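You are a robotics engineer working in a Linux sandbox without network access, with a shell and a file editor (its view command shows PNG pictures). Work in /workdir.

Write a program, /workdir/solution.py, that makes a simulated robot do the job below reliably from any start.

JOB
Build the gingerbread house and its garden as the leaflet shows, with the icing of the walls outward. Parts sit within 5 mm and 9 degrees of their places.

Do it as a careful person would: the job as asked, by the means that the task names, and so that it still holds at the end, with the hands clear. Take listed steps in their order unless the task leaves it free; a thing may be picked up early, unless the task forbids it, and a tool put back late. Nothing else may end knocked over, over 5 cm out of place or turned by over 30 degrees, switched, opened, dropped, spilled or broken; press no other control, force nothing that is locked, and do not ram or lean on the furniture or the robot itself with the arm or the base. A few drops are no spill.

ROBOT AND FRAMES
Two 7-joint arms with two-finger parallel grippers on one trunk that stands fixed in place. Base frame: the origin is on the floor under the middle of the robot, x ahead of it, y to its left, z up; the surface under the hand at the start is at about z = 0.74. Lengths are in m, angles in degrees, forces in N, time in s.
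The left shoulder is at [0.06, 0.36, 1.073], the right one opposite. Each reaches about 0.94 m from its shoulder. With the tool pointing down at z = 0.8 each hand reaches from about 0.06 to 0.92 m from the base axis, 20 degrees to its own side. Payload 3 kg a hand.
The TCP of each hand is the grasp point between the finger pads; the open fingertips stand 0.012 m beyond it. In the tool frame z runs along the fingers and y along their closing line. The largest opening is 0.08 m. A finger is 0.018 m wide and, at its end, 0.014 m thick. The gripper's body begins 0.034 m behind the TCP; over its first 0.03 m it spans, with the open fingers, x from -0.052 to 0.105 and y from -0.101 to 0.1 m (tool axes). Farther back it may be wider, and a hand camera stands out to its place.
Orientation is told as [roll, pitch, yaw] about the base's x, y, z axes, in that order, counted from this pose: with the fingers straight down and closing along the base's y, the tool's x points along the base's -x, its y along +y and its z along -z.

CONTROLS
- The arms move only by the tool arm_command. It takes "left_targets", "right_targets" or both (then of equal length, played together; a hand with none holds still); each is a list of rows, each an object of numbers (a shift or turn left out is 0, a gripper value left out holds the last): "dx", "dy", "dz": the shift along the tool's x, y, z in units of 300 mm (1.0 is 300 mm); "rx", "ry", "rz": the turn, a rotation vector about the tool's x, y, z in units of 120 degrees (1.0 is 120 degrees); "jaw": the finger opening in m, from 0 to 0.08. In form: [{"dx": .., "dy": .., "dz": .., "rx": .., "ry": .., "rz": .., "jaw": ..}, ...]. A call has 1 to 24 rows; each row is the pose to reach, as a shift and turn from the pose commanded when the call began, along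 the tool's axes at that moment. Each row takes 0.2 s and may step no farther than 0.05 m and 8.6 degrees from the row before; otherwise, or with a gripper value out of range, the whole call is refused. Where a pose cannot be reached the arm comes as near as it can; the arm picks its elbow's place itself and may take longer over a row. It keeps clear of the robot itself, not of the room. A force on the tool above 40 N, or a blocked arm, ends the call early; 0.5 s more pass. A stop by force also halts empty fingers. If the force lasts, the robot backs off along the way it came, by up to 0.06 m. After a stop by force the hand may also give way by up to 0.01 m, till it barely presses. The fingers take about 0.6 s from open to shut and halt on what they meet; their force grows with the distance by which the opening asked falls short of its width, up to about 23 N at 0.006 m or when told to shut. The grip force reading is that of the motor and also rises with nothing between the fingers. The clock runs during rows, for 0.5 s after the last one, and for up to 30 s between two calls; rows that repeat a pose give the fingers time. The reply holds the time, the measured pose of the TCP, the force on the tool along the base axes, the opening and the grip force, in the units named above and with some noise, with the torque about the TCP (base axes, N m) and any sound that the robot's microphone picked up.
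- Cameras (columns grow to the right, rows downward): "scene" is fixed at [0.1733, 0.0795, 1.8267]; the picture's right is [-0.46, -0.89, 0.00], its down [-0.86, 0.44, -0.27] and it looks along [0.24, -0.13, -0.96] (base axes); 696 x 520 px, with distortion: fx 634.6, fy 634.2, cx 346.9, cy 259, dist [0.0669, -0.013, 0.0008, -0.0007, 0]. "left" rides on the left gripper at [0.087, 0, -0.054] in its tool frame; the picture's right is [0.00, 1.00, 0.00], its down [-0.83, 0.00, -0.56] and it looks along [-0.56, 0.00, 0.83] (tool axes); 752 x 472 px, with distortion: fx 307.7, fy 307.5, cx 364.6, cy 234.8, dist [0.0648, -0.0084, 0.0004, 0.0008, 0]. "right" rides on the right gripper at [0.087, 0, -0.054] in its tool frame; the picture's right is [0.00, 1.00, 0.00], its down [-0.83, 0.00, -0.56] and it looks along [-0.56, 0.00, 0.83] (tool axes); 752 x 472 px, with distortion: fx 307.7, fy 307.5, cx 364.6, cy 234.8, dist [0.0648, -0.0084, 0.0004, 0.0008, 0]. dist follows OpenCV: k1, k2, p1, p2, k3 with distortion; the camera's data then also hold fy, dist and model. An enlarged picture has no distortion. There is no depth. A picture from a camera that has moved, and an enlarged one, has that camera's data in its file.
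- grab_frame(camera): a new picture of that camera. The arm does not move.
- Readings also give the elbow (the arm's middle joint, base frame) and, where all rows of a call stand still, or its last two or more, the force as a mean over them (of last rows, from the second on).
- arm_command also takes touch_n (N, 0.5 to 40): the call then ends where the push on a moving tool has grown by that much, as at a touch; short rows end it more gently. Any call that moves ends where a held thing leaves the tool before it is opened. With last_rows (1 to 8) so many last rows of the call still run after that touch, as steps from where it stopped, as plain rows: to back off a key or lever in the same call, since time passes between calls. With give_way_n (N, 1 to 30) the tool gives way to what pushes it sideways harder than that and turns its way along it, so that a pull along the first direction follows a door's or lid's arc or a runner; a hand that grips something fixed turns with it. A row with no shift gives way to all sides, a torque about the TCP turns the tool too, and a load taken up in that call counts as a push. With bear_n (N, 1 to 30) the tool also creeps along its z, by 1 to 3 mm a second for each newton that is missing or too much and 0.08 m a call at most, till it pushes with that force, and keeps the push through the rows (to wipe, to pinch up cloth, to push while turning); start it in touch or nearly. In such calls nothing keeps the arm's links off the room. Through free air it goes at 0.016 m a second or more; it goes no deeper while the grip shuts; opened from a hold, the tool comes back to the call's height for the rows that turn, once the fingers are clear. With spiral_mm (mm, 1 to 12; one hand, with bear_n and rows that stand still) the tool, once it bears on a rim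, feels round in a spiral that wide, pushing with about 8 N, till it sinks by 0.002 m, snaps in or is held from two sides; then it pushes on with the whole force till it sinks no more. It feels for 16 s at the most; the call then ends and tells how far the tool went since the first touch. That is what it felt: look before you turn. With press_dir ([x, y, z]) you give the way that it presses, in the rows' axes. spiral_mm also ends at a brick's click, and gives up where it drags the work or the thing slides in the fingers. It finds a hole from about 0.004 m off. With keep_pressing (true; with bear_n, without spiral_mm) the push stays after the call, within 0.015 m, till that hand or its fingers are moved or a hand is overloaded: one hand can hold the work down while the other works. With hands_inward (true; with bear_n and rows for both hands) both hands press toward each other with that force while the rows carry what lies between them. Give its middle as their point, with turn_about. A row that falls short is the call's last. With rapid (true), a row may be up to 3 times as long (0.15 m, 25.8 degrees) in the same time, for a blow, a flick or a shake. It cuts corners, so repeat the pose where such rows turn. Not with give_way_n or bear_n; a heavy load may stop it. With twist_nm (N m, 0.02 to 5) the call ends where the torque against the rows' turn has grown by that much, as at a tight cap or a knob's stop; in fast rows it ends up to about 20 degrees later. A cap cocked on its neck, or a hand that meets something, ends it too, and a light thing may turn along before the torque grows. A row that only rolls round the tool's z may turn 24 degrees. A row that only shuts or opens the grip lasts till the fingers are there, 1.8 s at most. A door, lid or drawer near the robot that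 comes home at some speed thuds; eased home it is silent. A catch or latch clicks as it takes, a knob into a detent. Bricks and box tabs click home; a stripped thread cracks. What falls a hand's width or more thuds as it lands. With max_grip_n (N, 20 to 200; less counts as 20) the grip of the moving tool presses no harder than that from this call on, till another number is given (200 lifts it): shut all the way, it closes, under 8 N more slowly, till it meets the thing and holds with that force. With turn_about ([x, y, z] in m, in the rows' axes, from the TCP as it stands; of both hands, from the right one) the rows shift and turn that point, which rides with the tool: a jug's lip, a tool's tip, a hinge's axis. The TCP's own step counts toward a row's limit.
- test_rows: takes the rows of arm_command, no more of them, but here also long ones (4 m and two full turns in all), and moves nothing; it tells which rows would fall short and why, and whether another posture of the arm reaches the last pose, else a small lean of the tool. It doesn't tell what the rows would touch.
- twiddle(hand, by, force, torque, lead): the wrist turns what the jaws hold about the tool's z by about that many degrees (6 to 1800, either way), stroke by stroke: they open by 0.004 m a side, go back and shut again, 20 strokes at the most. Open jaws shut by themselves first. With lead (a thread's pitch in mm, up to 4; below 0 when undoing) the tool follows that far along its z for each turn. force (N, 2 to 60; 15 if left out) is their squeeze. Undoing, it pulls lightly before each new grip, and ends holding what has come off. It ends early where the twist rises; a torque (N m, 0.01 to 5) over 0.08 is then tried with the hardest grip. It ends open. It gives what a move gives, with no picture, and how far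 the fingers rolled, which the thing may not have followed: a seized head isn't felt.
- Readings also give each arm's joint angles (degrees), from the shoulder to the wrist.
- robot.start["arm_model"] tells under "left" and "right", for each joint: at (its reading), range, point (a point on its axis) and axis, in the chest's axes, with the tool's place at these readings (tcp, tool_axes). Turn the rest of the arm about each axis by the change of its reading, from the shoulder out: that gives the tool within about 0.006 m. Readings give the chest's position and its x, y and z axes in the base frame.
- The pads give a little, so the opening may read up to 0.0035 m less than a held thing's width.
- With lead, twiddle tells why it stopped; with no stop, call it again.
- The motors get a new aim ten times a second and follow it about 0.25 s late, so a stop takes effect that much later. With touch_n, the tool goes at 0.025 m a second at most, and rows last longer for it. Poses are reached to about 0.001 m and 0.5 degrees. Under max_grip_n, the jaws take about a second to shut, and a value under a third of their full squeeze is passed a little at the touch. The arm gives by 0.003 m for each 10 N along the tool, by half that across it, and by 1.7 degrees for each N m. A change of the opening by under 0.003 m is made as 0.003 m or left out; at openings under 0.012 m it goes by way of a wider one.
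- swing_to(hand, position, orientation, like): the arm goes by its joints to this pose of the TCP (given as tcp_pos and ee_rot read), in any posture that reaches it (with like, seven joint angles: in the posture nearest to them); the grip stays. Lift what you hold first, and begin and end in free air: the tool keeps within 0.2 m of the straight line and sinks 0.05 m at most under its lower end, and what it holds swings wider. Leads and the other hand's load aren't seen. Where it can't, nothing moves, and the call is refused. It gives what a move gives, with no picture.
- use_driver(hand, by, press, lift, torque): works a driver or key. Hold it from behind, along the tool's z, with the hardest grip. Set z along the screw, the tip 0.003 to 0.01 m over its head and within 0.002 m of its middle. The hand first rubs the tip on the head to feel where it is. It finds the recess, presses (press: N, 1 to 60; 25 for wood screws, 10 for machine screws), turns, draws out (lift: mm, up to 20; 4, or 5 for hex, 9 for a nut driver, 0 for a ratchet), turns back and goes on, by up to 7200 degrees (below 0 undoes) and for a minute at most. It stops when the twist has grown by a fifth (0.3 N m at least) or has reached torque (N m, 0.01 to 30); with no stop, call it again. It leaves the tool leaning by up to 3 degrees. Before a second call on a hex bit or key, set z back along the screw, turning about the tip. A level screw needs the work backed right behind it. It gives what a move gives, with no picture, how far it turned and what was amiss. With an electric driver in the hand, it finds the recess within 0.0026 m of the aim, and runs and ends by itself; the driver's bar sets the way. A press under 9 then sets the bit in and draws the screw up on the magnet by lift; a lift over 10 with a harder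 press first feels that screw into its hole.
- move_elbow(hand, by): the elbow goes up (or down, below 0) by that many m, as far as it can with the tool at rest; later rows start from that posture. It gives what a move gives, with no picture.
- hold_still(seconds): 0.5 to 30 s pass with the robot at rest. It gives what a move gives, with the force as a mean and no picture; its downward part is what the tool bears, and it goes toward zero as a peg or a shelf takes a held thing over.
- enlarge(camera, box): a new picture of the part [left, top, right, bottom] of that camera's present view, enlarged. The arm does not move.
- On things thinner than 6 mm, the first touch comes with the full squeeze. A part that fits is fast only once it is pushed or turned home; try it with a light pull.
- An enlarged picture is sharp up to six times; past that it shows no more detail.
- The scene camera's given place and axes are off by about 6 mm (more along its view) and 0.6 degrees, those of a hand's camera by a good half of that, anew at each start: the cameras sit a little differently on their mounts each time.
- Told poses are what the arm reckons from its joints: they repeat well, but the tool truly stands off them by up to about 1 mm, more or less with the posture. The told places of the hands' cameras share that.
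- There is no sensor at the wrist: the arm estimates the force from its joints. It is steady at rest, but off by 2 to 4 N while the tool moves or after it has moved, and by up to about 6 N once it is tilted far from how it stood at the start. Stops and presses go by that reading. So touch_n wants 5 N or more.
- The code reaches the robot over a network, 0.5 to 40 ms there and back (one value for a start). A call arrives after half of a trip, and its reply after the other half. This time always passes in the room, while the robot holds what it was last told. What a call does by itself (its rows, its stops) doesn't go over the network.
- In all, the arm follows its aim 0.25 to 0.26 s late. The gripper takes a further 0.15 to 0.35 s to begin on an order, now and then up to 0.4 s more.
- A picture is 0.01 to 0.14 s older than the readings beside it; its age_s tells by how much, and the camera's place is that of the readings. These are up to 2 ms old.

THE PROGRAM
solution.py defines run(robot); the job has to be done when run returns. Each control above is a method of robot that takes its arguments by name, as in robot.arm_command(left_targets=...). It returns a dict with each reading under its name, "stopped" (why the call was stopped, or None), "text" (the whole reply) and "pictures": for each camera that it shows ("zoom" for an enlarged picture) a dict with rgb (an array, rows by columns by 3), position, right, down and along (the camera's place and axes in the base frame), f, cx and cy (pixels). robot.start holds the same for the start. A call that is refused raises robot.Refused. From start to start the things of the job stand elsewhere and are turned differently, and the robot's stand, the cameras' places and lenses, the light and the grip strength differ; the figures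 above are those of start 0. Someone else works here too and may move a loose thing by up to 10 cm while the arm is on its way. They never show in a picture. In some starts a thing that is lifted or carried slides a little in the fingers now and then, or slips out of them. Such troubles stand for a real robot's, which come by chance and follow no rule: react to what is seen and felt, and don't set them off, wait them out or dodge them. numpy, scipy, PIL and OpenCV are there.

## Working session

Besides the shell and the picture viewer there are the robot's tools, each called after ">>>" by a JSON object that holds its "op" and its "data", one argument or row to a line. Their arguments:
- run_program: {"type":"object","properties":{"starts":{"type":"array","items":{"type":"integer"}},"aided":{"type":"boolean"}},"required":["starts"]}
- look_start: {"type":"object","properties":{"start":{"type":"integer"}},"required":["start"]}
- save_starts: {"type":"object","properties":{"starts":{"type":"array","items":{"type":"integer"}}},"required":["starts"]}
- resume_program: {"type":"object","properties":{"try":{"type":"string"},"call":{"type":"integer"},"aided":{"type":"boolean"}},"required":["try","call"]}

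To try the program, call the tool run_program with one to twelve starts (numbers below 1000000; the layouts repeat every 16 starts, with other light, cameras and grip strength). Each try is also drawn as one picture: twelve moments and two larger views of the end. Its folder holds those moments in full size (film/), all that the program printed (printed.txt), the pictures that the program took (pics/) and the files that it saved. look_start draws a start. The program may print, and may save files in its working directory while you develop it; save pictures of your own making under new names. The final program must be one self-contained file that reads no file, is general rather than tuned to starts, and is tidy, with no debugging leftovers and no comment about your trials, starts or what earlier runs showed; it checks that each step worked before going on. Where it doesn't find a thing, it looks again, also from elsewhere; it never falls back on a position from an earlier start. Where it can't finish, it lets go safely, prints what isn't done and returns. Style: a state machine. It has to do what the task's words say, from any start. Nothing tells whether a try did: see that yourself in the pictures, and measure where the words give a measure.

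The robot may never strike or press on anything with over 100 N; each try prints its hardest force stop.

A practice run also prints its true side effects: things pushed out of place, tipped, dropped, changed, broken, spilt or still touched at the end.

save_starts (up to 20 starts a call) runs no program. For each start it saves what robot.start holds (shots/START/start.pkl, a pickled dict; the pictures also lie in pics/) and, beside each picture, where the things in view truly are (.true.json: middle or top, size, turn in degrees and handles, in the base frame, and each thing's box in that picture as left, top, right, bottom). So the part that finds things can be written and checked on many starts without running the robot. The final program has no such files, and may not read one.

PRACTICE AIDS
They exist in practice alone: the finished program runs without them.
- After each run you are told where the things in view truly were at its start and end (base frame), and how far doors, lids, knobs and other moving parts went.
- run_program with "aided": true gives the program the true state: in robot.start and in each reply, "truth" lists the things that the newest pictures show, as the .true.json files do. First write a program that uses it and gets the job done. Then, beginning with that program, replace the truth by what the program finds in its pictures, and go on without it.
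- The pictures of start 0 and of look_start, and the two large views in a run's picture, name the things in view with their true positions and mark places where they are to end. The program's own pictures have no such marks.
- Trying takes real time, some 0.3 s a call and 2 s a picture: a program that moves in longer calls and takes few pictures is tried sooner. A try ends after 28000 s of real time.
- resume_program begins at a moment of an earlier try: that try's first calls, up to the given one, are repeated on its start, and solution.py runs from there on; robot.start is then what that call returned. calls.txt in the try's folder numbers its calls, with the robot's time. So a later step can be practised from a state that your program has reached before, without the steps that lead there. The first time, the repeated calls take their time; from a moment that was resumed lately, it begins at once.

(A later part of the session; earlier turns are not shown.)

```bash
cd /workdir/dev; cat src/60_plan.py; cat src/40_parts.py
```

```text
# ------------------------------------------------------------------------------------- planning

class Relief:
    """The height of the scene over each square millimetre.  A hand clear of it is also clear on its way up."""

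    CORNER, SIZE = np.array([100, -850]), (1700, 950)
    MARGINS = (0.6, 1, 2, 3, 5, 8, 24)

    def __init__(self, bodies, table):
        height = np.full(self.SIZE, table, np.float32)
        for body in bodies:
            for corners, planes in zip(body.shape.pieces, body.shape.planes):
                corners = moved(body.pose, corners)[:, :2] - self.CORNER
                (x0, y0), (x1, y1) = np.clip([corners.min(0), corners.max(0) + 2], 0, self.SIZE[::-1]).astype(int)
                x, y = np.meshgrid(np.arange(x0, x1) + self.CORNER[0], np.arange(y0, y1) + self.CORNER[1])
                enter, leave = crossing(planes, moved(inverse(body.pose), np.stack([x, y, 0 * x], -1)), body.pose[2, :3])
                height[y0:y1, x0:x1] = np.maximum(height[y0:y1, x0:x1], np.where(enter < leave, leave, 0))
        self.levels, grown = [], 0
        for margin in self.MARGINS:
            for _ in range(grown, int(margin)):
                grown += 1
                height = cv2.dilate(height, cv2.getStructuringElement(cv2.MORPH_RECT if grown % 2 == 0 else cv2.MORPH_CROSS, (3, 3)))
            self.levels.append(height.ravel())

    def clearance(self, points, most=8):
        """For each set of points, the margin by which it stands clear; below zero where it does not."""
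        cells = np.clip(points[..., :2] - self.CORNER + 0.5, 0, np.subtract(self.SIZE[::-1], 1)).astype(int)
        cells = cells[..., 1] * self.SIZE[1] + cells[..., 0]
        return np.max([np.minimum((points[..., 2] - level[cells]).min(-1), margin)
                       for margin, level in zip(self.MARGINS, self.levels) if margin <= most], 0)

    def hand_clearance(self, tools, opening):
        """The same for a hand at each of some poses; its body needs more room than its fingers."""
        fingers = np.vstack([moved(body.pose, FINGER.skin) for body in hand_bodies(np.eye(4), opening)[1:]])
        room = self.clearance(moved(tools, np.vstack([fingers[::6], PALM.corners])), 0.6)
        free = room > 0
        if free.any():
            room[free] = np.minimum(self.clearance(moved(tools[free], fingers)),
                                    self.clearance(moved(tools[free], PALM.skin)) * 1.25 - 2)
        return room


def tightness(room):
    """The cost of passing things at this distance."""
    return np.where(room >= 0.9, 6 / np.maximum(room, 0.9) - 0.75, np.inf)


def backed_off(tool, distance=18.0):
    """The tool drawn back from a grip, as steeply as the open fingers allow."""
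    closing = tool[..., :3, 1]
    return shifted(tool, distance * unit(UP - closing * closing[..., 2:]))


# The room left between the part and each open finger, how far the tool stands off the part's middle, and the cost.
# A loose part in a tight place may be gripped off its middle: the fingers nudge it there.
GAPS = ((7, 0, 0), (4, 0, 0.4), (2.5, 0, 1.2))
NUDGES = ((4, 2.8, 1.8), (4, -2.8, 1.8), (3, 4, 3.5), (3, -4, 3.5))

Stance = namedtuple("Stance", "cost tool gap drop joints")
Plan = namedtuple("Plan", "cost arm hold pick target")


class Planner:
    """Chooses postures, grips, ways and viewpoints for an arm among the things of a scene."""

    BALL = unit(np.vstack([turned([(1, 0), (0.8, -0.6), (0.4, -0.9)], 8), -UP]))
    HAND = np.array([(0, -65, -70), (0, 0, -70), (0, 65, -70), (85, 0, -65), (0, 0, 0), (0, 0, 55.0)])
    LIFTS = (0, 35, 70, 110, 160, 220, 290)
    WAYPOINTS = ((430, 330, 1130, 0), (350, 540, 1120, 20), (480, 150, 1120, -45), (480, 300, 1080, 80), (420, 300, 1100, -100))

    def __init__(self, arm, relief):
        self.arm, self.chain, self.relief, self.known = arm, arm.chain, relief, {}
        self.others = None

    def hand_points(self):
        """Points on the hand and on what it holds, in the tool's frame."""
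        load = [Body(self.arm.load.shape, self.arm.held)] if self.arm.load else []
        return np.vstack([moved(body.pose, body.shape.skin[::2]) for body in hand_bodies(np.eye(4), self.arm.opening) + load])

    def outline(self, chain, joints):
        """The balls of an arm and of its hand."""
        centres, radii = chain.spheres(joints)
        return (np.concatenate([centres, moved(chain.forward(joints)[0], self.HAND)], 1),
                np.r_[radii, 55, 55, 55, 35, 55, 55])

    def slack(self, joints, of_other=False):
        """By how much the arm in each posture keeps farther than it must off the scene, the trunk and the other arm."""
        centres, radii = self.outline(self.chain, joints)
        points = (centres[:, :7, None] + radii[:7, None, None] * self.BALL).reshape(len(joints), -1, 3)
        slacks = [self.relief.clearance(points) - 8, (norm(centres[..., :2]) - radii - 130).min(1),
                  (centres[:, 4:, 0] - radii[4:] - 110).min(1)]
        if of_other:
            other = self.arm.other
            others, sizes = self.outline(other.chain, other.joints[None] if self.others is None else self.others)
            slacks.append((norm(centres[:, None, :, None] - others[:, None]) - radii[:, None] - sizes - 25).min((1, 2, 3)))
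        return np.minimum(np.array(slacks).T, 0)

    def posture(self, tool, lift=0.0, of_other=False):
        """The cost and the joint angles of the best posture for the pose from which the tool can also rise, or None."""
        joints, reached = self.chain.solve(tool, np.vstack([self.chain.SEEDS, self.arm.joints]), True)
        joints = joints[reached & ~self.slack(joints, of_other).any(1)]
        costs = self.chain.strain(joints) + norm(joints - self.arm.joints) / 400
        for k in np.argsort(costs)[:4]:
            above = self.chain.follow(joints[k], raised(tool, lift)) if lift else joints[k]
            if above is not None:
                return costs[k] + max(self.chain.strain(above) - self.chain.strain(joints[k]), 0), joints[k]
        return None

    def stances(self, tools, width, drops, gaps, turn=None):
        """The best way to stand at each of these poses of the tool with the fingers open, the cheapest first."""
        tools = tools[(tools[:, 2, 2] < -0.35) & (np.abs(tools[:, 2, 1]) < 0.62)]
        highest = moved(raised(tools, drops[-1][0]), PALM.skin[::9])
        tools = tools[self.relief.clearance(highest, 0.6) > 0]
        least, best = np.full(len(tools), np.inf), {}
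        for (drop, drop_cost), (gap, aside, gap_cost) in itertools.product(drops, gaps):
            index = np.flatnonzero(least > drop_cost + gap_cost)
            if not index.size:
                continue
            poses = tools[index] @ frame((0, aside, 0))
            room = self.relief.hand_clearance(raised(poses, drop), width + 2 * gap)
            askew = (np.abs(poses[:, 2, 1]) > 0.08) & (room > 0)
            if askew.any():
                room[askew] = np.minimum(room[askew], self.relief.hand_clearance(
                    backed_off(raised(poses[askew], drop)), width + 2 * gap))
            if turn is not None:
                room = np.minimum(room, self.relief.hand_clearance(turn @ poses, width))
            for k, pose, cost in zip(index, poses, tightness(room) + drop_cost + gap_cost):
                if cost < least[k]:
                    least[k] = cost
                    best[k] = Stance(cost + (angle(pose[:3, 2], -UP) / 50) ** 2, pose, gap, drop, None)
        return sorted(best.values(), key=lambda stance: stance.cost)

    def best_stance(self, stances, bound=np.inf):
        """The stance that is cheapest with its posture and the mishaps near it counted, or None."""
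        best = None
        for stance in stances:
            if stance.cost >= bound:
                break
            tool = raised(stance.tool, stance.drop)
            key = tuple(np.round(np.r_[tool[:3, :3].ravel() * 12, tool[:3, 3] / 60]))
                self.known[key] = self.posture(tool, 90)
            if self.known[key]:
                mishaps = sum(norm(offset(tool, other) / (30, 30, 30, 25, 25, 25)) < 1 for other in self.arm.mishaps)
                cost = stance.cost + 0.5 * self.known[key][0] + 2.5 * mishaps
                joints = self.chain.follow(self.known[key][1], tool) if cost < bound else None
                if joints is not None and all(self.chain.follow(joints, raised(tool, lift)) is not None for lift in (50, 90)):
                    bound, best = cost, stance._replace(cost=cost, joints=joints)
        return best

    def pickings(self, part):
        """The holds by which the part can be taken where it is, each with its stances."""
        poses, gaps = levelled(part.kind, part.pose) @ part.kind.spins, GAPS if part.slab else GAPS + NUDGES
        found = [(hold, self.stances(poses @ hold.tool, hold.width, ((0, 0),), gaps)) for hold in part.kind.holds]
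        return [(hold, stances) for hold, stances in found if stances]

    def placings(self, kind, grip, width, target):
        """The stances for setting down a part that is held with the tool at grip in its frame."""
        tools = levelled(kind, target.pose) @ kind.spins @ grip
        return self.stances(tools, width, target.drops, GAPS, target.entry if target.turn else None)

    def plan(self, kind, pickings, target, bound=np.inf):
        """The cheapest way to bring a part to the target with one of the holds by which it can be taken, or None."""
        options, best = [], None
        for hold, pick in pickings:
            if hold.cost + pick[0].cost < bound and (place := self.placings(kind, hold.tool, hold.width, target)):
                options.append((hold.cost + pick[0].cost + place[0].cost, hold, pick, place))
        for least, hold, pick, place in sorted(options, key=lambda option: option[0]):
            if least >= bound:
                break
            pick = self.best_stance(pick, bound - hold.cost - place[0].cost)
            place = pick and self.best_stance(place, bound - hold.cost - pick.cost)
            if place:
                bound = hold.cost + pick.cost + place.cost
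                best = Plan(bound, self.arm, hold, pick, target)
        return best

    def way(self, origin, goal):
        """From one posture to another: how far to rise first, and the postures before and after the swing; or None."""
        points = self.hand_points()

        def ends(joints):
            tool = self.chain.forward(joints[None])[0][0]
            for lift in self.LIFTS:
                joints = self.chain.follow(joints, raised(tool, lift)) if lift else joints
                if joints is None:
                    return
                if self.relief.clearance(moved(raised(tool, lift), points), 24) >= 18:
                    yield lift, joints

        least = self.slack(origin[None], True) * 1.2
        for (rise, start), (_, end) in sorted(itertools.product(ends(origin), ends(goal)), key=lambda p: p[0][0] + p[1][0]):
            path = np.linspace(start, end, 5 + int(np.abs(end - start).max() / 2.5))
            if ((self.relief.clearance(moved(self.chain.forward(path)[0], points), 24) >= 15).all()
                    and (self.slack(path, True) >= least).all()):
                return rise, start, end
        return None

    def routes(self, goal):
        """The chains of ways that lead to a posture: the direct one, and those by way of a high pose."""
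        if direct := self.way(self.arm.joints, goal):
            yield [direct]
        for x, y, z, yaw in self.WAYPOINTS:
            if via := self.posture(frame((x, y * self.arm.side, z), rz=yaw * self.arm.side) @ DOWN, of_other=True):
                if (second := self.way(via[1], goal)) and (first := self.way(self.arm.joints, via[1])):
                    yield [first, second]

    def legs(self, start, end):
        """The postures at which to break a swing so that the tool keeps near straight lines."""
        places = self.chain.forward(np.linspace(start, end, 9))[0][:, :3, 3]
        bow = norm(places - np.linspace(places[0], places[-1], 9)).max()
        if bow < 110 and places[:, 2].min() > places[[0, -1], 2].min() - 25 and np.abs(end - start).max() < 130:
            return [end]
        return self.legs(start, (start + end) / 2) + self.legs((start + end) / 2, end)

    def travel(self, goal, route):
        """Brings the tool to the goal: up, across by swings of the joints, and down.  Returns whether it could."""
        for rise, start, end in route:
            if rise:
                self.arm.move(raised(self.arm.tool, rise))
            if not all(self.arm.swing(posture) for posture in self.legs(start, end)):
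                return False
        if norm(offset(self.arm.tool, goal)) > 6:
            self.arm.move(goal, 5.0, touch=12)
        return True

    def go(self, tool):
        """Travels to a pose in the best posture for it.  Returns whether there was a way."""
        posture = self.posture(tool, of_other=True)
        return bool(posture) and self.visit([(tool, posture[1])])

    def visit(self, stops):
        """Travels to the first of some poses with postures to which there is a way.  Returns whether there was one."""
        return any(self.travel(tool, route) for tool, joints in stops[:5] for route in self.routes(joints))

    def aimed(self, point, distance, yaw, slant):
        """The tool's pose at which its camera looks at the point, from a slant off the vertical."""
        tool = frame(ry=angle(self.arm.mount[:3, 2], UP) - slant, rz=yaw) @ DOWN
        camera = tool @ self.arm.mount
        return shifted(tool, point - distance * camera[:3, 2] - camera[:3, 3])

    def viewpoints(self, point, distances, slants, worth, yaws=range(0, 360, 30)):
        """Reachable poses for a look at the point, with their postures, the best first by what each camera is worth."""
        tools = np.array([self.aimed(point, *choice) for choice in itertools.product(distances, yaws, slants)])
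        tools = tools[self.relief.clearance(moved(tools, self.hand_points()), 24) >= 20]
        costs = [norm(tool[:3, 3] - point) / 250 - worth(self.arm.camera(tool)) for tool in tools]
        found = []
        for k in np.argsort(costs):
            if len(found) > 2 and costs[k] > found[0][0]:
                break
            if posture := self.posture(tools[k], of_other=True):
                found = sorted(found + [(costs[k] + 0.25 * posture[0], tools[k], posture[1])], key=lambda entry: entry[0])
        return [entry[1:] for entry in found]


def levelled(kind, pose):
    """The pose; of a round part, the one of its equal poses in which its y axis lies level."""
    if len(kind.spins) <= 2 or abs(pose[2, 2]) > 0.99:
        return pose
    return pose @ frame(rz=heading(pose[2, :2]))


class Target:
    """Where to set a part down: its pose, the slab that takes it, how deep it goes in and how high it may be let go.

    A target with a step is the part's place in the house.
    """

    def __init__(self, pose, slab=None, depth=0, drops=((0.8, 0), (2, 1)), step=None):
        self.slab, self.depth, self.drops, self.step = slab, depth, drops, step
        self.local = inverse(slab.pose) @ pose if slab else pose
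        self.turn = step.entry_turn if step else 0

    @property
    def pose(self):
        return self.slab.pose @ self.local if self.slab else self.local

    @property
    def entry(self):
        """The motion that lifts the part from its place to where it is turned straight on its way down."""
        middle = frame(self.pose[:3, 3])
        return raised(middle @ frame(rz=self.turn), self.depth + 12) @ inverse(middle)


# ---------------------------------------------------------------------------------------- parts

Hold = namedtuple("Hold", "tool width cost")
Kind = namedtuple("Kind", "name shape holds spins depth drops rests")
Step = namedtuple("Step", "kind goal entry_turn aside", defaults=(0, 0))


def distance_to(bodies, points):
    """How far the points stay from the bodies, at the least; below zero where they reach into them."""
    return min((moved(inverse(body.pose), points) @ planes[:, :3].T + planes[:, 3]).max(1).min()
               for body in bodies for planes in body.shape.planes)


def hand_bodies(tool, opening):
    return [Body(PALM, tool)] + [Body(FINGER, tool @ side @ frame((0, opening / 2, 0))) for side in (np.eye(4), HALF_TURN)]


def holds(shape, width, places, tilts=(0,), plane=np.eye(4), contact=None):
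    """Poses of the tool in the part's frame, closing along the y of the plane.

    Places are (x, z, cost) in that plane.  With a line of contact, a hold costs more the less of it the pads cover.
    """
    found = []
    for (x, z, cost), tilt, side in itertools.product(places, tilts, (np.eye(4), HALF_TURN)):
        tool = plane @ frame((x, 0, z), ry=tilt) @ DOWN @ side
        covered = 12.0
        if contact is not None:
            line = moved(inverse(tool) @ plane, np.linspace(*contact, 21))
            covered = ((np.abs(line[:, 0]) < 8.5) & (np.abs(line[:, 2] - 2.5) < 9)).mean() * norm(line[0] - line[-1])
        palm, *fingers = hand_bodies(tool, width + 5)
        if covered > 3.5 and distance_to([palm], shape.skin) > 5 and distance_to(fingers, shape.skin) > 1:
            found.append(Hold(tool, width, cost + 2.5 * ramp(covered, 10, 3)))
    return found


def both_ways(shape, width, places, tilts, plane, contact=None):
    """Like holds, and the same mirrored in x."""
    return [hold for sign in (1, -1) for hold in holds(
        shape, width, [(sign * x, z, cost) for x, z, cost in places], [sign * tilt for tilt in tilts], plane, contact)]


def gumdrop_kind(name, shape):
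    axis = ((0, 0, 1), (0, 0, 16))
    grips = (holds(shape, 17.5, [(x, z, x / 8) for x in (0, 4) for z in (15, 18, 21)], (0,), contact=axis)
             + holds(shape, 17.5, [(x, z, x / 20) for x in (0, 4, 7) for z in (15, 18, 21)], (20, 30, 36, 42, 48), contact=axis)
             + holds(shape, 17.5, [(7, z, 0.3) for z in (9, 12)], (42, 48, 60, 90, 135), contact=axis)
             + holds(shape, 17.5, [(0, 2, 0.5), (4, 2, 1)], (135, 180), contact=axis)
             + holds(shape, 20, [(x, 6, 1) for x in (0, 4)], plane=frame((0, 0, 10), rx=90)))
    return Kind(name, shape, grips, shape.spins, 6, ((0.8, 0), (2, 0.3), (3.5, 1.5)),
                (frame(), frame((0, 0, 9), ry=91.8), frame((0, 0, 20), ry=180)))


ONE_WAY = np.eye(4)[None]
ACROSS = frame(rz=90)
SLOT_DROPS = ((1.5, 0), (5, 0.3), (8, 0.8))
LYING_PLATE = (frame((0, 0, 4), rx=90), frame((0, 0, 4), rx=-90))


def plate_kind(name, shape, heights, tilts=(0,), spins=ONE_WAY, depth=14, drops=SLOT_DROPS):
    places = [(0, z, 0.4 * rank) for rank, z in enumerate(heights)]
    return Kind(name, shape, holds(shape, 8, places, tilts), spins, depth, drops, LYING_PLATE)


FRONT_GABLE = plate_kind("front gable", GABLE, (70, 76), (0, 15, -15))
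BACK_GABLE = FRONT_GABLE._replace(name="back gable")
SIDE_WALL = plate_kind("side wall", WALL, (44, 48, 52))
TREE_FOOT = plate_kind("lower tree half", LOWER_TREE, (38, 42, 48), (0, 15, -15), LOWER_TREE.spins)
TREE_TOP = plate_kind("upper tree half", UPPER_TREE, (62, 65, 68, 71, 74), (0, 15, -15), UPPER_TREE.spins, 33,
                      ((5, 0), (9, 0.2), (13, 0.4), (17, 0.8), (21, 1.5)))
FENCE_PANEL = plate_kind("fence", FENCE, (18, 22, 26, 29, 32), (0, 15, -15, 30, -30, 45, -45))
ROOF_PANEL = Kind("roof panel", ROOF,
                  holds(ROOF, 20, [(0, 22, 0)]) + holds(ROOF, 20, [(0, 22, 1)], plane=ACROSS)
                  + holds(ROOF, 20, [(0, 24, 1.2)], (18, -18, 35, -35)),
                  ROOF.spins, 0, ((2.0, 0),), (frame(),))
SUGAR_STICK = Kind("sugar stick", STICK,
                   holds(STICK, 14, [(x, z, cost + abs(z) / 25) for x, cost in ((6, 0), (7.5, 0.6), (9, 2))
                                     for z in (0, -20, 20, -40, 40)], (90,))
                   + holds(STICK, 14, [(9.5, z, 1.5 + abs(z) / 25) for z in (0, -20, 20, -40, 40)], (62, 118)),
                   STICK.spins, 0, ((2.5, 0), (4.5, 0.4), (6.5, 1.5)), (frame((0, 0, 7), ry=90),))
CANDY_CANE = Kind("candy cane", CANE,
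                  holds(CANE, 9.8, [(4, 48, 0), (6, 53, 0.3), (8, 58, 0.8)], (0, 15, -15, 30, -30))
                  + both_ways(CANE, 33.8, [(0, 47, 0.5)], (10, 20, 30), frame((12, 0, 0), rz=90))
                  + both_ways(CANE, 33.8, [(8.5, 44, 2), (11.5, 45, 3)], (45, 90), frame((12, 0, 0), rz=90)),
                  ONE_WAY, 14, SLOT_DROPS, (frame((0, 0, 4.9), rx=90), frame((0, 0, 4.9), rx=-90)))
LOLLY = Kind("lollipop", LOLLIPOP,
             holds(LOLLIPOP, 10, [(0, 3, 0), (4, 4, 0.3), (-4, 4, 0.3)], (0, 20, -20, 35, -35, 50, -50, 65, -65, 80, -80))
             + both_ways(LOLLIPOP, 29.3, [(0, 0, 0), (9, 0, 0), (11.7, 1, 0), (11.7, 2.5, 0)], (40, 50, 60, 90), ACROSS,
                         ((-5, 0, 0), (5, 0, 0)))
             + both_ways(LOLLIPOP, 4.6, [(9, z, 2) for z in (-27, -38)], (90,), ACROSS),
             LOLLIPOP.spins, 14, SLOT_DROPS, (frame((0, 0, 5), rx=90), frame((0, 0, 15), ry=77.7)))
RED_DROP = gumdrop_kind("red gumdrop", RED_GUMDROP)
GREEN_DROP = gumdrop_kind("green gumdrop", GREEN_GUMDROP)

# The steps of the leaflet, in the base's frame: x to the right as seen from the garden, y to the back.
# The icing of a plate is on its -y face.  A side wall comes down askew, since it only just fits between the gables.
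# A roof panel is let go a little nearer to the ridge, from where it slides against the lips of the gables.
STEPS = [Step(FRONT_GABLE, frame((0, -16, 0))), Step(BACK_GABLE, frame((0, 76, 0), rz=180)),
         Step(SIDE_WALL, frame((42, 30, 0), rz=90), 28), Step(SIDE_WALL, frame((-42, 30, 0), rz=-90), 28),
         Step(ROOF_PANEL, frame((-30.7, 30, 75.1), ry=-35), aside=2.2),
         Step(ROOF_PANEL, frame((30.7, 30, 75.1), ry=35), aside=-2.2),
         Step(SUGAR_STICK, frame((0, 30, 102), rx=90)),
         Step(TREE_FOOT, frame((108, 44, 0))), Step(TREE_FOOT, frame((-108, 44, 0))),
         Step(TREE_TOP, frame((108, 44, 0), rz=90)), Step(TREE_TOP, frame((-108, 44, 0), rz=90)),
         Step(LOLLY, frame((-116, -38, 46))),
         Step(CANDY_CANE, frame((-62, -52, 0), rz=180)), Step(CANDY_CANE, frame((62, -52, 0))),
         Step(RED_DROP, frame((-21, -52, -6))), Step(GREEN_DROP, frame((21, -52, -6))),
         Step(GREEN_DROP, frame((-21, -90, -6))), Step(RED_DROP, frame((21, -90, -6))),
         Step(FENCE_PANEL, frame((98, -90, 0))), Step(FENCE_PANEL, frame((-98, -90, 0)))]
PEGGED = (CANDY_CANE, LOLLY)

# Where the kit keeps its parts, in the frames of the rack and of the board.  Parts with no place lie loose.
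RACK_PARTS = [(FRONT_GABLE, frame((42, 55, 0))), (BACK_GABLE, frame((-42, 110, 0))),
              (TREE_TOP, frame((70, 110, -14))), (TREE_TOP, frame((-70, 55, -14)))]
RACK_PARTS += [(kind, frame((x, y, 0))) for kind, y in ((SIDE_WALL, 0), (TREE_FOOT, -55), (FENCE_PANEL, -110))
               for x in (53, -53)]
BOARD_PARTS = [(CANDY_CANE, frame((-80, -65.5, 0), ry=3)), (CANDY_CANE, frame((56, -65.5, 0), ry=3)),
               (ROOF_PANEL, None), (ROOF_PANEL, None), (SUGAR_STICK, None), (LOLLY, frame((0, -65.5, 46))),
               (RED_DROP, None), (RED_DROP, None), (GREEN_DROP, None), (GREEN_DROP, None)]


class Part(Body):
    """A part of the kit: where it is believed to be, the slab that it stands in and the step that it has done."""

    def __init__(self, kind, slab, pose):
        super().__init__(kind.shape, pose)
        self.kind, self.slab, self.step, self.detours = kind, slab, None, 0

    @property
    def marks(self):
        return moved(self.pose, self.shape.core)

    @property
    def foot(self):
        """The end of the part that goes into a hole; else its middle."""
        return moved(self.pose, (0, 0, self.shape.corners[:, 2].min())) if self.kind.depth else self.centre

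    @property
    def pegged(self):
        return any(self.kind is kind for kind in PEGGED)


def refine(kind, pose, views, scene, floor):
    """The best fit of a loose part near a pose; where the part could rest flat on the ground, that is preferred."""
    shape, free = kind.shape, fit(Body(kind.shape, pose), views, scene)
    turn, sink, doubt = (181, 15, 0.2) if shape.radius < 20 else (25, 7, 0.04)
    centre, rests, scores = moved(free.pose, shape.centre), [], [(free.quality - doubt, free)]
    options = [frame(rz=yaw) @ rest for rest in kind.rests for yaw in range(0, 360, 5)]
    for rest in sorted(options, key=lambda option: difference(shape, option, free.pose)[1]):
        if difference(shape, rest, free.pose)[1] < turn and all(difference(shape, rest, old)[1] > 40 for old in rests):
            rests.append(rest)
    for rest, level in itertools.product(rests, np.unique(floor(centre + box((-4, 4), (-4, 4), (0,))))):
        middle = moved(rest, shape.centre)
        if abs(level + middle[2] - centre[2]) < sink:
            rest = shifted(rest, np.r_[centre[:2] - middle[:2], level])
            found = fit(Body(shape, rest), views, scene, (5, 5, 0.6, 0.3, 0.3, 25), (5, 3.5, 2, 1.5),
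                        frame(moved(rest, shape.centre)))
            scores.append((found.quality - 0.1 * (rest[2, 2] < -0.9), found))
    return max(scores, key=lambda pair: pair[0])[1]
```

```bash
cd /workdir/dev; cat src/65_world.py
```

```text
# ---------------------------------------------------------------------------------------- world

class World:
    """What is believed about the things on the table, and the looks that keep the belief true."""

    TABLE = ((150, 950), (-750, 750))
    OVERLOOKS = ((480, 240, 1120), (400, 300, 1200), (560, 200, 1180))
    GAUGE_VIEWS = ((0, 0), (45, 39), (-45, 44), (-135, 34), (-90, 4), (-90, 35), (90, 30))
    STANDING = (1.5, 1.5, 0.5, 1.5, 1.0, 1.5)

    def __init__(self, rig):
        self.rig, self.arms = rig, rig.arms
        self.base, self.rack, self.board = self.slabs = [Body(BASE), Body(RACK), Body(BOARD)]
        self.parts, self.leaflets, self.table = [], [], 740.0

    def scene(self, *without):
        return [body for body in self.slabs + self.parts if body.pose is not None and body not in without]

    def waiting(self):
        """The parts that are in sight, not held and not yet built in."""
        return [part for part in self.scene(*self.slabs, *(arm.load for arm in self.arms)) if part.step is None]

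    def floor(self, points):
        return ground(points, self.slabs, self.table)

    def relief(self, *without, extra=()):
        beside = [] if self.rack.pose is None else [Body(NEIGHBOURS, self.rack.pose)]
        return Relief([*self.scene(*without), *self.leaflets, *beside, *extra], self.table)

    def planner(self, arm):
        return Planner(arm, self.relief(arm.load))

    def nearest_arms(self, point):
        return self.arms if point[1] > self.base.centre[1] else self.arms[::-1]

    def shift(self, slab, pose):
        """Believes the slab to be at the pose, with all that stands in it."""
        for part in self.scene(*self.slabs):
            if part.slab is slab:
                part.pose = pose @ inverse(slab.pose) @ part.pose
        slab.pose = pose

    def park(self, arm):
        """Takes the arm out of the way, up and to its own side; the other one first if that is the only way."""
        for mover in (arm, arm.other, arm):
            rest = frame((350, 540 * mover.side, 1120), rz=20 * mover.side) @ DOWN
            if (norm(offset(mover.tool, rest)) < 20 or self.planner(mover).go(rest)) and mover is arm:
                return
        raise Setback(f"no free way for the {arm.name} arm")

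    def bring(self, arm, tool, joints):
        """Travels with an arm, after taking the other one away if it stands in the way."""
        planner = self.planner(arm)
        if planner.slack(joints[None], True).any() or not planner.way(arm.joints, joints):
            self.park(arm.other)
        if not planner.visit([(tool, joints)]):
            self.park(arm.other)
            if not planner.go(tool):
                raise Setback(f"no free way for the {arm.name} arm")

    def overlook(self):
        """Views from high above, and the rough poses of the base, the rack and the board in them."""
        views, known = [], self.base.pose is not None
        yaws = heading(self.base.pose[:3, 0]) + np.arange(-45, 46, 3) if known else range(0, 360, 3)
        for x, y, z in self.OVERLOOKS:
            for arm in self.arms:
                self.planner(arm).go(frame((x, y * arm.side, z), ry=20) @ DOWN)
            views += [arm.look() for arm in self.arms]
            base = match_template(views, WHITE, self.table + BASE_HEIGHT, slab_template(BASE), self.TABLE, 4, yaws)
            trays = match_template(views, WOOD | GINGER, self.table + TRAY_HEIGHT, slab_template(RACK), self.TABLE, 4,
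                                   range(-180, 0, 3), 2)
            found = base + sorted(trays, key=lambda peak: -peak[1][1, 3])
            if min(score for score, _ in found) > (0.15 if known else 0.3):
                return views, [fit(Body(slab.shape, pose), views, [], SLIDING, (12, 6, 4)).pose
                               for slab, (_, pose) in zip(self.slabs, found)]
        raise Setback("the base, the rack and the board were not all found")

    def recheck(self):
        """Looks whether the base, the rack or the board has been moved, and follows it.  Returns whether one has."""
        moves = [(slab, pose) for slab, pose in zip(self.slabs, self.overlook()[1])
                 if norm(offset(slab.pose, pose) / (6, 6, 20, 9, 9, 2.5)) > 1]
        for slab, pose in moves:
            self.shift(slab, pose)
        for slab, _ in moves:
            self.sweep(slab, self.waiting())
        return bool(moves)

    def gauge(self, arm):
        """Views of the empty base from several sides, each with the base's fit in it."""
        shots, planner = [], self.planner(arm)
        for yaw, slant in self.GAUGE_VIEWS:
            tool = planner.aimed(self.base.pose[:3, 3], 270, yaw * arm.side, slant)
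            if len(shots) < 5 and planner.go(tool):
                view = arm.look()
                found = fit(self.base, [view], [], (10, 10, 8, 0.7, 0.7, 3), (12, 6, 3))
                found = fit(Body(BASE, found.pose), [view], [], FREE, (2, 1.5))
                if found.quality > 0.4:
                    shots.append((view, found))
        if len(shots) < 3:
            raise Setback(f"the {arm.name} camera did not see the base well")
        return shots

    def survey(self):
        """Finds the slabs, calibrates the cameras on the base and then finds the leaflets and the parts."""
        self.parts = []
        views, (self.base.pose, self.rack.pose, self.board.pose) = self.overlook()
        views = dict(zip(views, itertools.cycle(self.arms)))
        back = moved(self.base.pose, BASE.corners)[:, 0].max()
        self.leaflets = [Body(LEAFLET, frame((back + 20, y, self.table), rz=-90)) for y in (-460, 0, 460)]
        shots = []
        for arm in self.arms[::-1]:
            self.park(arm.other)
            shots += [(arm, view, found) for view, found in self.gauge(arm)]
        mounts, shifts, self.base.pose = calibrate([(self.arms.index(arm), view.pose, found) for arm, view, found in shots],
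                                                   self.base.pose)
        views.update({view: arm for arm, view, _ in shots})
        for arm, mount, shift in zip(self.arms, mounts, shifts):
            whites = [view.tint(moved(found.pose, BASE.core * (1, 1, 0))) for by, view, found in shots if by is arm]
            gain = 1 / np.median(whites, 0)
            arm.mount, arm.shift, arm.gain = arm.mount @ mount, arm.shift + shift, arm.gain * gain
            for view in (view for view, by in views.items() if by is arm):
                view.pose, view.rgb, view.maps = shifted(view.pose @ mount, shift), view.rgb * np.float32(gain), {}
        peaks = match_template(list(views), WHITE, self.table, leaflet_template, ((back - 40, 1000), (-700, 900)), 4,
                               range(-130, -50, 2), 2)
        self.leaflets = [Body(LEAFLET, pose) for score, pose in peaks if score > 0.55] or self.leaflets
        for slab, kit in ((self.rack, RACK_PARTS), (self.board, BOARD_PARTS)):
            self.parts += [Part(kind, None if home is None else slab, None if home is None else slab.pose @ home)
                           for kind, home in kit]
        self.sweep(self.rack, self.parts[:len(RACK_PARTS)])
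        self.sweep(self.board, self.parts[len(RACK_PARTS):])

    def sweep(self, slab, parts, aside=(0, 0, 0)):
        """Looks over a slab, or beside it, from three sides, and finds the parts anew."""
        middle = slab.pose[:3, 3] + (-20, 25 * (slab is self.board), 0) + aside
        points = middle + box((-120, 0, 120), (-150, 0, 150), (25,))
        views = self.views_of(points, self.scene(), 3, (320,), (5, 30), None)
        self.follow(slab, views, 0 if slab is not self.base else 1)
        self.locate(parts, views, middle)

    def locate(self, parts, views, middle):
        """Checks the parts against the views, and searches round the middle for those that are not where they were."""
        for part in parts:
            if part.pose is not None and sum(view.sees(part.marks, self.scene(part), 8).mean() for view in views) > 1.2:
                found = self.fit_part(part, views)
                if found.quality > (0.25 if part.slab else 0.5):
                    part.pose = found.pose
                else:
                    part.pose = part.slab = None
        area = np.r_[middle[:2] - 260, self.table + 3], np.r_[middle[:2] + 260, self.table + 80]
        for part in parts * 2:
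            if part.pose is None:
                fits = Search(part.shape, views, self.scene(), self.floor).fits(area)
                if fits and fits[0].quality > 0.55:
                    part.pose = fits[0].pose
                    part.pose = self.fit_part(part, views).pose

    def fit_part(self, part, views):
        """The fit of a part near where it is believed to be, standing in its hole or lying loose."""
        if part.slab is None:
            return refine(part.kind, part.pose, views, self.scene(part), self.floor)
        foot = shifted(part.pose, part.pose[:3, 2] * (part.slab.pose[2, 3] - part.pose[2, 3]))
        spread = self.STANDING if part.shape.colours[0] == GINGER else (1.5, 1.5, 0.7, 2, 2, 20)
        return fit(part, views, self.scene(part), spread, axes=foot)

    def gather(self, views, count, middle, radius, distances, slants, worth, witness=None):
        """Adds views of a place until there are count of them, each from the viewpoint that is then worth most.

        They are taken by the nearer arm if it can, or else by the witness, a planner for the arm that holds nothing.
        """
        for arm in [witness.arm] if witness else sorted(self.nearest_arms(middle), key=lambda arm: bool(arm.load)):
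            if len(views) < count and not witness:
                self.park(arm.other)
            planner = witness or self.planner(arm)
            while len(views) < count and planner.visit(planner.viewpoints(middle, distances, slants, worth)):
                views.append(arm.look(middle if radius else None, radius))

    def views_of(self, points, scene, count, distances, slants, radius):
        """Views that show most of the points, from different sides."""
        views, middle = [], points.mean(0)

        def worth(camera):
            apart = min([angle(middle - camera.origin, middle - view.origin) for view in views], default=0)
            return 4 * camera.sees(points, scene, 8).mean() + 2 * ramp(apart, 0, 60)

        self.gather(views, count, middle, radius, distances, slants, worth)
        if len(views) < 2:
            raise Setback("a place cannot be looked at")
        return views

    def study(self, part):
        """Close views of a part from different sides."""
        return self.views_of(part.marks, self.scene(part), 2, (210, 270), (15, 35, 50), part.shape.radius + 25)

    def examine(self, part, view, witness=None):
        """Two views, corrected by the base, that add most to what a given view tells about a part; and that view."""
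        views, scene, point, told = [view] if view else [], self.scene(part) + self.leaflets, part.foot, {}

        def worth(camera):
            told.update({seen: seen.information(part, scene, point) for seen in views if seen not in told})
            known = np.diag([3.0, 3, 3, 6, 6, 6]) ** 2
            known = inverse(inverse(known) + sum(told.values()) + camera.information(part, scene, point))
            return -1.5 * np.log(np.diag(known) @ (1, 1, 0.4, 0.1, 0.1, 0.05 * (len(part.kind.spins) <= 2)))

        stations = ((300, 380, 460), (45, 57, 68)) if witness else ((230, 300), (20, 40, 58))
        self.gather(views, len(views) + 2, (part.centre + point) / 2, part.shape.radius + 45, *stations, worth, witness)
        for seen in views[bool(view):]:
            self.anchor(seen, point)
        return views[::-1]

    def anchor(self, view, point):
        """Corrects the view's pose by the base as it shows round a point, and returns the correction."""
        found = fit(self.base, [view], self.scene(self.base), (1, 1, 0.7, 0.03, 0.03, 0.15), (3, 2, 1.5), frame(point))
        correction = self.base.pose @ inverse(found.pose)
        view.pose = correction @ view.pose
        return correction

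    def follow(self, slab, views, least=1):
        """Follows a slab that was pushed a little, by more than least.  Returns whether the views show it there."""
        found = fit(slab, views, self.scene(slab), (5, 5, 0.7, 0.03, 0.03, 1.5), (10, 5, 2.5, 1.5))
        change, quality = offset(slab.pose, found.pose), found.quality if len(views) > 1 else found.last
        if quality > 0.4 and max(norm(change[:2]) / 2, abs(change[5]) / 0.8) > least:
            self.shift(slab, slab.pose @ frame((*change[:2], 0), rz=change[5]))
        return quality > 0.4

    def judge(self, part, step, views, bar):
        """Fits a part near its place in the house.  Returns the fit and whether it is as good as the bar and in place."""
        found = fit_either(part, views, self.scene(part), (0.7, 0.7, 1, 0.8, 0.8, 1.2), (3, 3, 4, 5, 5, 6), 0.08)
        return found, found.quality > bar and self.in_place(part.kind, found.pose, step)

    def in_place(self, kind, pose, step):
        place = self.base.pose @ step.goal
        shift, turn = difference(kind.shape, pose, place)
        return shift < 4.3 and turn < 7.5 and (len(kind.spins) > 1 or pose[:3, 1] @ place[:3, 1] > 0)


class Strategy:
    """Decides by which arm and grip a part is moved, and where it is laid down in between if one grip will not do."""

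    def __init__(self, world):
        self.world = world

    def goal(self, step):
        base = self.world.base
        return Target(base.pose @ shifted(step.goal, (step.aside, 0, 0)), base, step.kind.depth, step.kind.drops, step)

    def planners(self, part, relief):
        return [Planner(arm, relief) for arm in self.world.nearest_arms(part.centre)]

    @staticmethod
    def cheapest(planners, kind, pickings, target, bound=np.inf):
        """The best plan of the nearer arm, unless the other has a much better one; or None."""
        plan = planners[0].plan(kind, pickings, target, bound)
        if not plan or plan.cost > 5:
            return planners[1].plan(kind, pickings, target, plan.cost - 1.5 if plan else bound) or plan
        return plan

    def direct(self, part, target):
        """The plan for bringing the part to the target with one grip, or None."""
        planners = self.planners(part, self.world.relief(part))
        return self.cheapest(planners, part.kind, planners[0].pickings(part), target)

    def shelves(self, part, shun):
        """Targets at which the part could rest on the board, the roomiest first; shun is a part to keep away from."""
        board, others = self.world.board, [other for other in self.world.waiting() if other is not part]
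        spots = moved(board.pose, box(range(-90, 91, 15), range(-120, 121, 15), (0,)))
        room = np.full(len(spots), 100.0)
        for other in others:
            tall = other is shun or other.marks[:, 2].max() > board.pose[2, 3] + 35
            room = np.minimum(room, norm(spots[:, None, :2] - other.marks[:, :2]).min(1) - 40 * tall)
        room -= norm(spots - board.centre) / 5
        relief, rest = self.world.relief(part), part.kind.rests[int(part.pose[2, 2] < -0.7 and part.shape.radius < 20)]
        rest = shifted(rest, -moved(rest, part.shape.centre) * (1, 1, 0))
        for _ in range(4):
            spot = spots[np.argmax(room)]
            room[norm(spots - spot) < 55] = -np.inf
            for yaw in range(0, 360, 360 if len(part.kind.spins) > 2 and rest[2, 2] > 0.9 else 45):
                pose = frame(spot, rz=heading(board.pose[:3, 0]) + yaw) @ rest
                points = moved(pose, part.shape.skin)
                if ((np.abs(moved(inverse(board.pose), points)[:, :2]) < (112, 147)).all()
                        and relief.clearance(points + 9 * UP) >= 8):
                    yield Target(pose)

    def detour(self, part, target, shun, bound):
        """The plan for setting the part down so that it is easy to bring to the target from there; or None.

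        It is laid on the board or, if it is pegged and due, stood in its own hole at another turn.
        """
        planners, best = self.planners(part, self.world.relief(part)), None
        pickings, stages = planners[0].pickings(part), list(self.shelves(part, shun))
        if part.pegged and not shun and not part.slab:
            stages += [Target(target.pose @ frame(rz=yaw), target.slab, target.depth, target.drops)
                       for yaw in range(45, 360 // len(part.kind.spins), 45)]
        for stage in stages if pickings else ():
            plan = self.cheapest(planners, part.kind, pickings, stage, bound)
            if not plan or (best and best.cost < plan.cost + 0.5 and norm(best.target.pose[:3, 3] - stage.pose[:3, 3]) > 50
                            and not stage.slab and bound < 30):
                continue
            onward = planners[0].pickings(Part(part.kind, stage.slab, stage.pose))
            onward = self.cheapest(planners, part.kind, onward, target, bound - plan.cost)
            total = plan.cost + (onward.cost if onward else 30 if shun or not part.detours else np.inf)
            if total < bound:
                bound, best = total, plan
        return best

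    def within_reach(self, part, *without, extra=()):
        """Whether the part could be gripped, with some things taken away and others added."""
        planners = self.planners(part, self.world.relief(part, *without, extra=extra))
        return any(planner.best_stance(stances, 11 - hold.cost)
                   for hold, stances in planners[0].pickings(part) for planner in planners)

    def obstacle(self, part):
        """The loose or pegged part that has to be moved before this one can be gripped, or None."""
        near = sorted((other for other in self.world.waiting()
                       if other is not part and other.detours < 2 and other.slab is not self.world.rack),
                      key=lambda other: norm(other.centre - part.centre) + 100 * (other.kind is CANDY_CANE))[:5]
        for count in (1, 2, 3):
            for group in itertools.combinations(near, count):
                if self.within_reach(part, *group):
                    return next((other for other in group if self.within_reach(other)), None)
        return None

    def drag(self, part):
        """The arm, the stance and the shift by which shut fingers can draw a part to where it can be gripped; or None."""
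        relief, top = self.world.relief(part), moved(part.pose, part.shape.pieces[0])
        tools = np.array([frame((*top.mean(0)[:2], top[:, 2].max() + 12), rz=yaw) @ DOWN for yaw in range(0, 360, 15)])
        yaws = heading(part.pose[:3, 2]) + np.arange(0, 360, 180 if part.kind is SUGAR_STICK else 45)
        for distance, yaw in itertools.product(range(25, 130, 20), yaws):
            shifts = np.linspace(0, distance, 8)[:, None] * frame(rz=yaw)[:3, 0]
            if (relief.clearance(part.marks + shifts[:, None] + UP, 0.6).min() > 0
                    and np.ptp(self.world.floor(part.centre + shifts)) < 1
                    and all(self.within_reach(Part(part.kind, None, shifted(part.pose, share * shifts[-1])), part)
                            for share in (0.85, 1))):
                costs = tightness(np.min([relief.hand_clearance(shifted(tools, shift), 0) for shift in shifts], 0))
                stances = [Stance(costs[k], tools[k], 0, 0, None) for k in np.argsort(costs)]
                for planner in self.planners(part, relief):
                    if stance := planner.best_stance(stances):
                        return planner.arm, stance, shifts[-1]
        return None

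    def endangered(self, step):
        """A loose part that could no longer be gripped once the step is done, or None."""
        loose = [part for part in self.world.waiting() if not part.slab]
        built = Body(step.kind.shape, self.goal(step).pose)
        for part in loose:
            if (part.kind is not step.kind and not part.detours and norm(part.centre - built.centre) < 220
                    and not self.within_reach(part, *loose, extra=[built]) and self.within_reach(part, *loose)):
                return part
        return None
```

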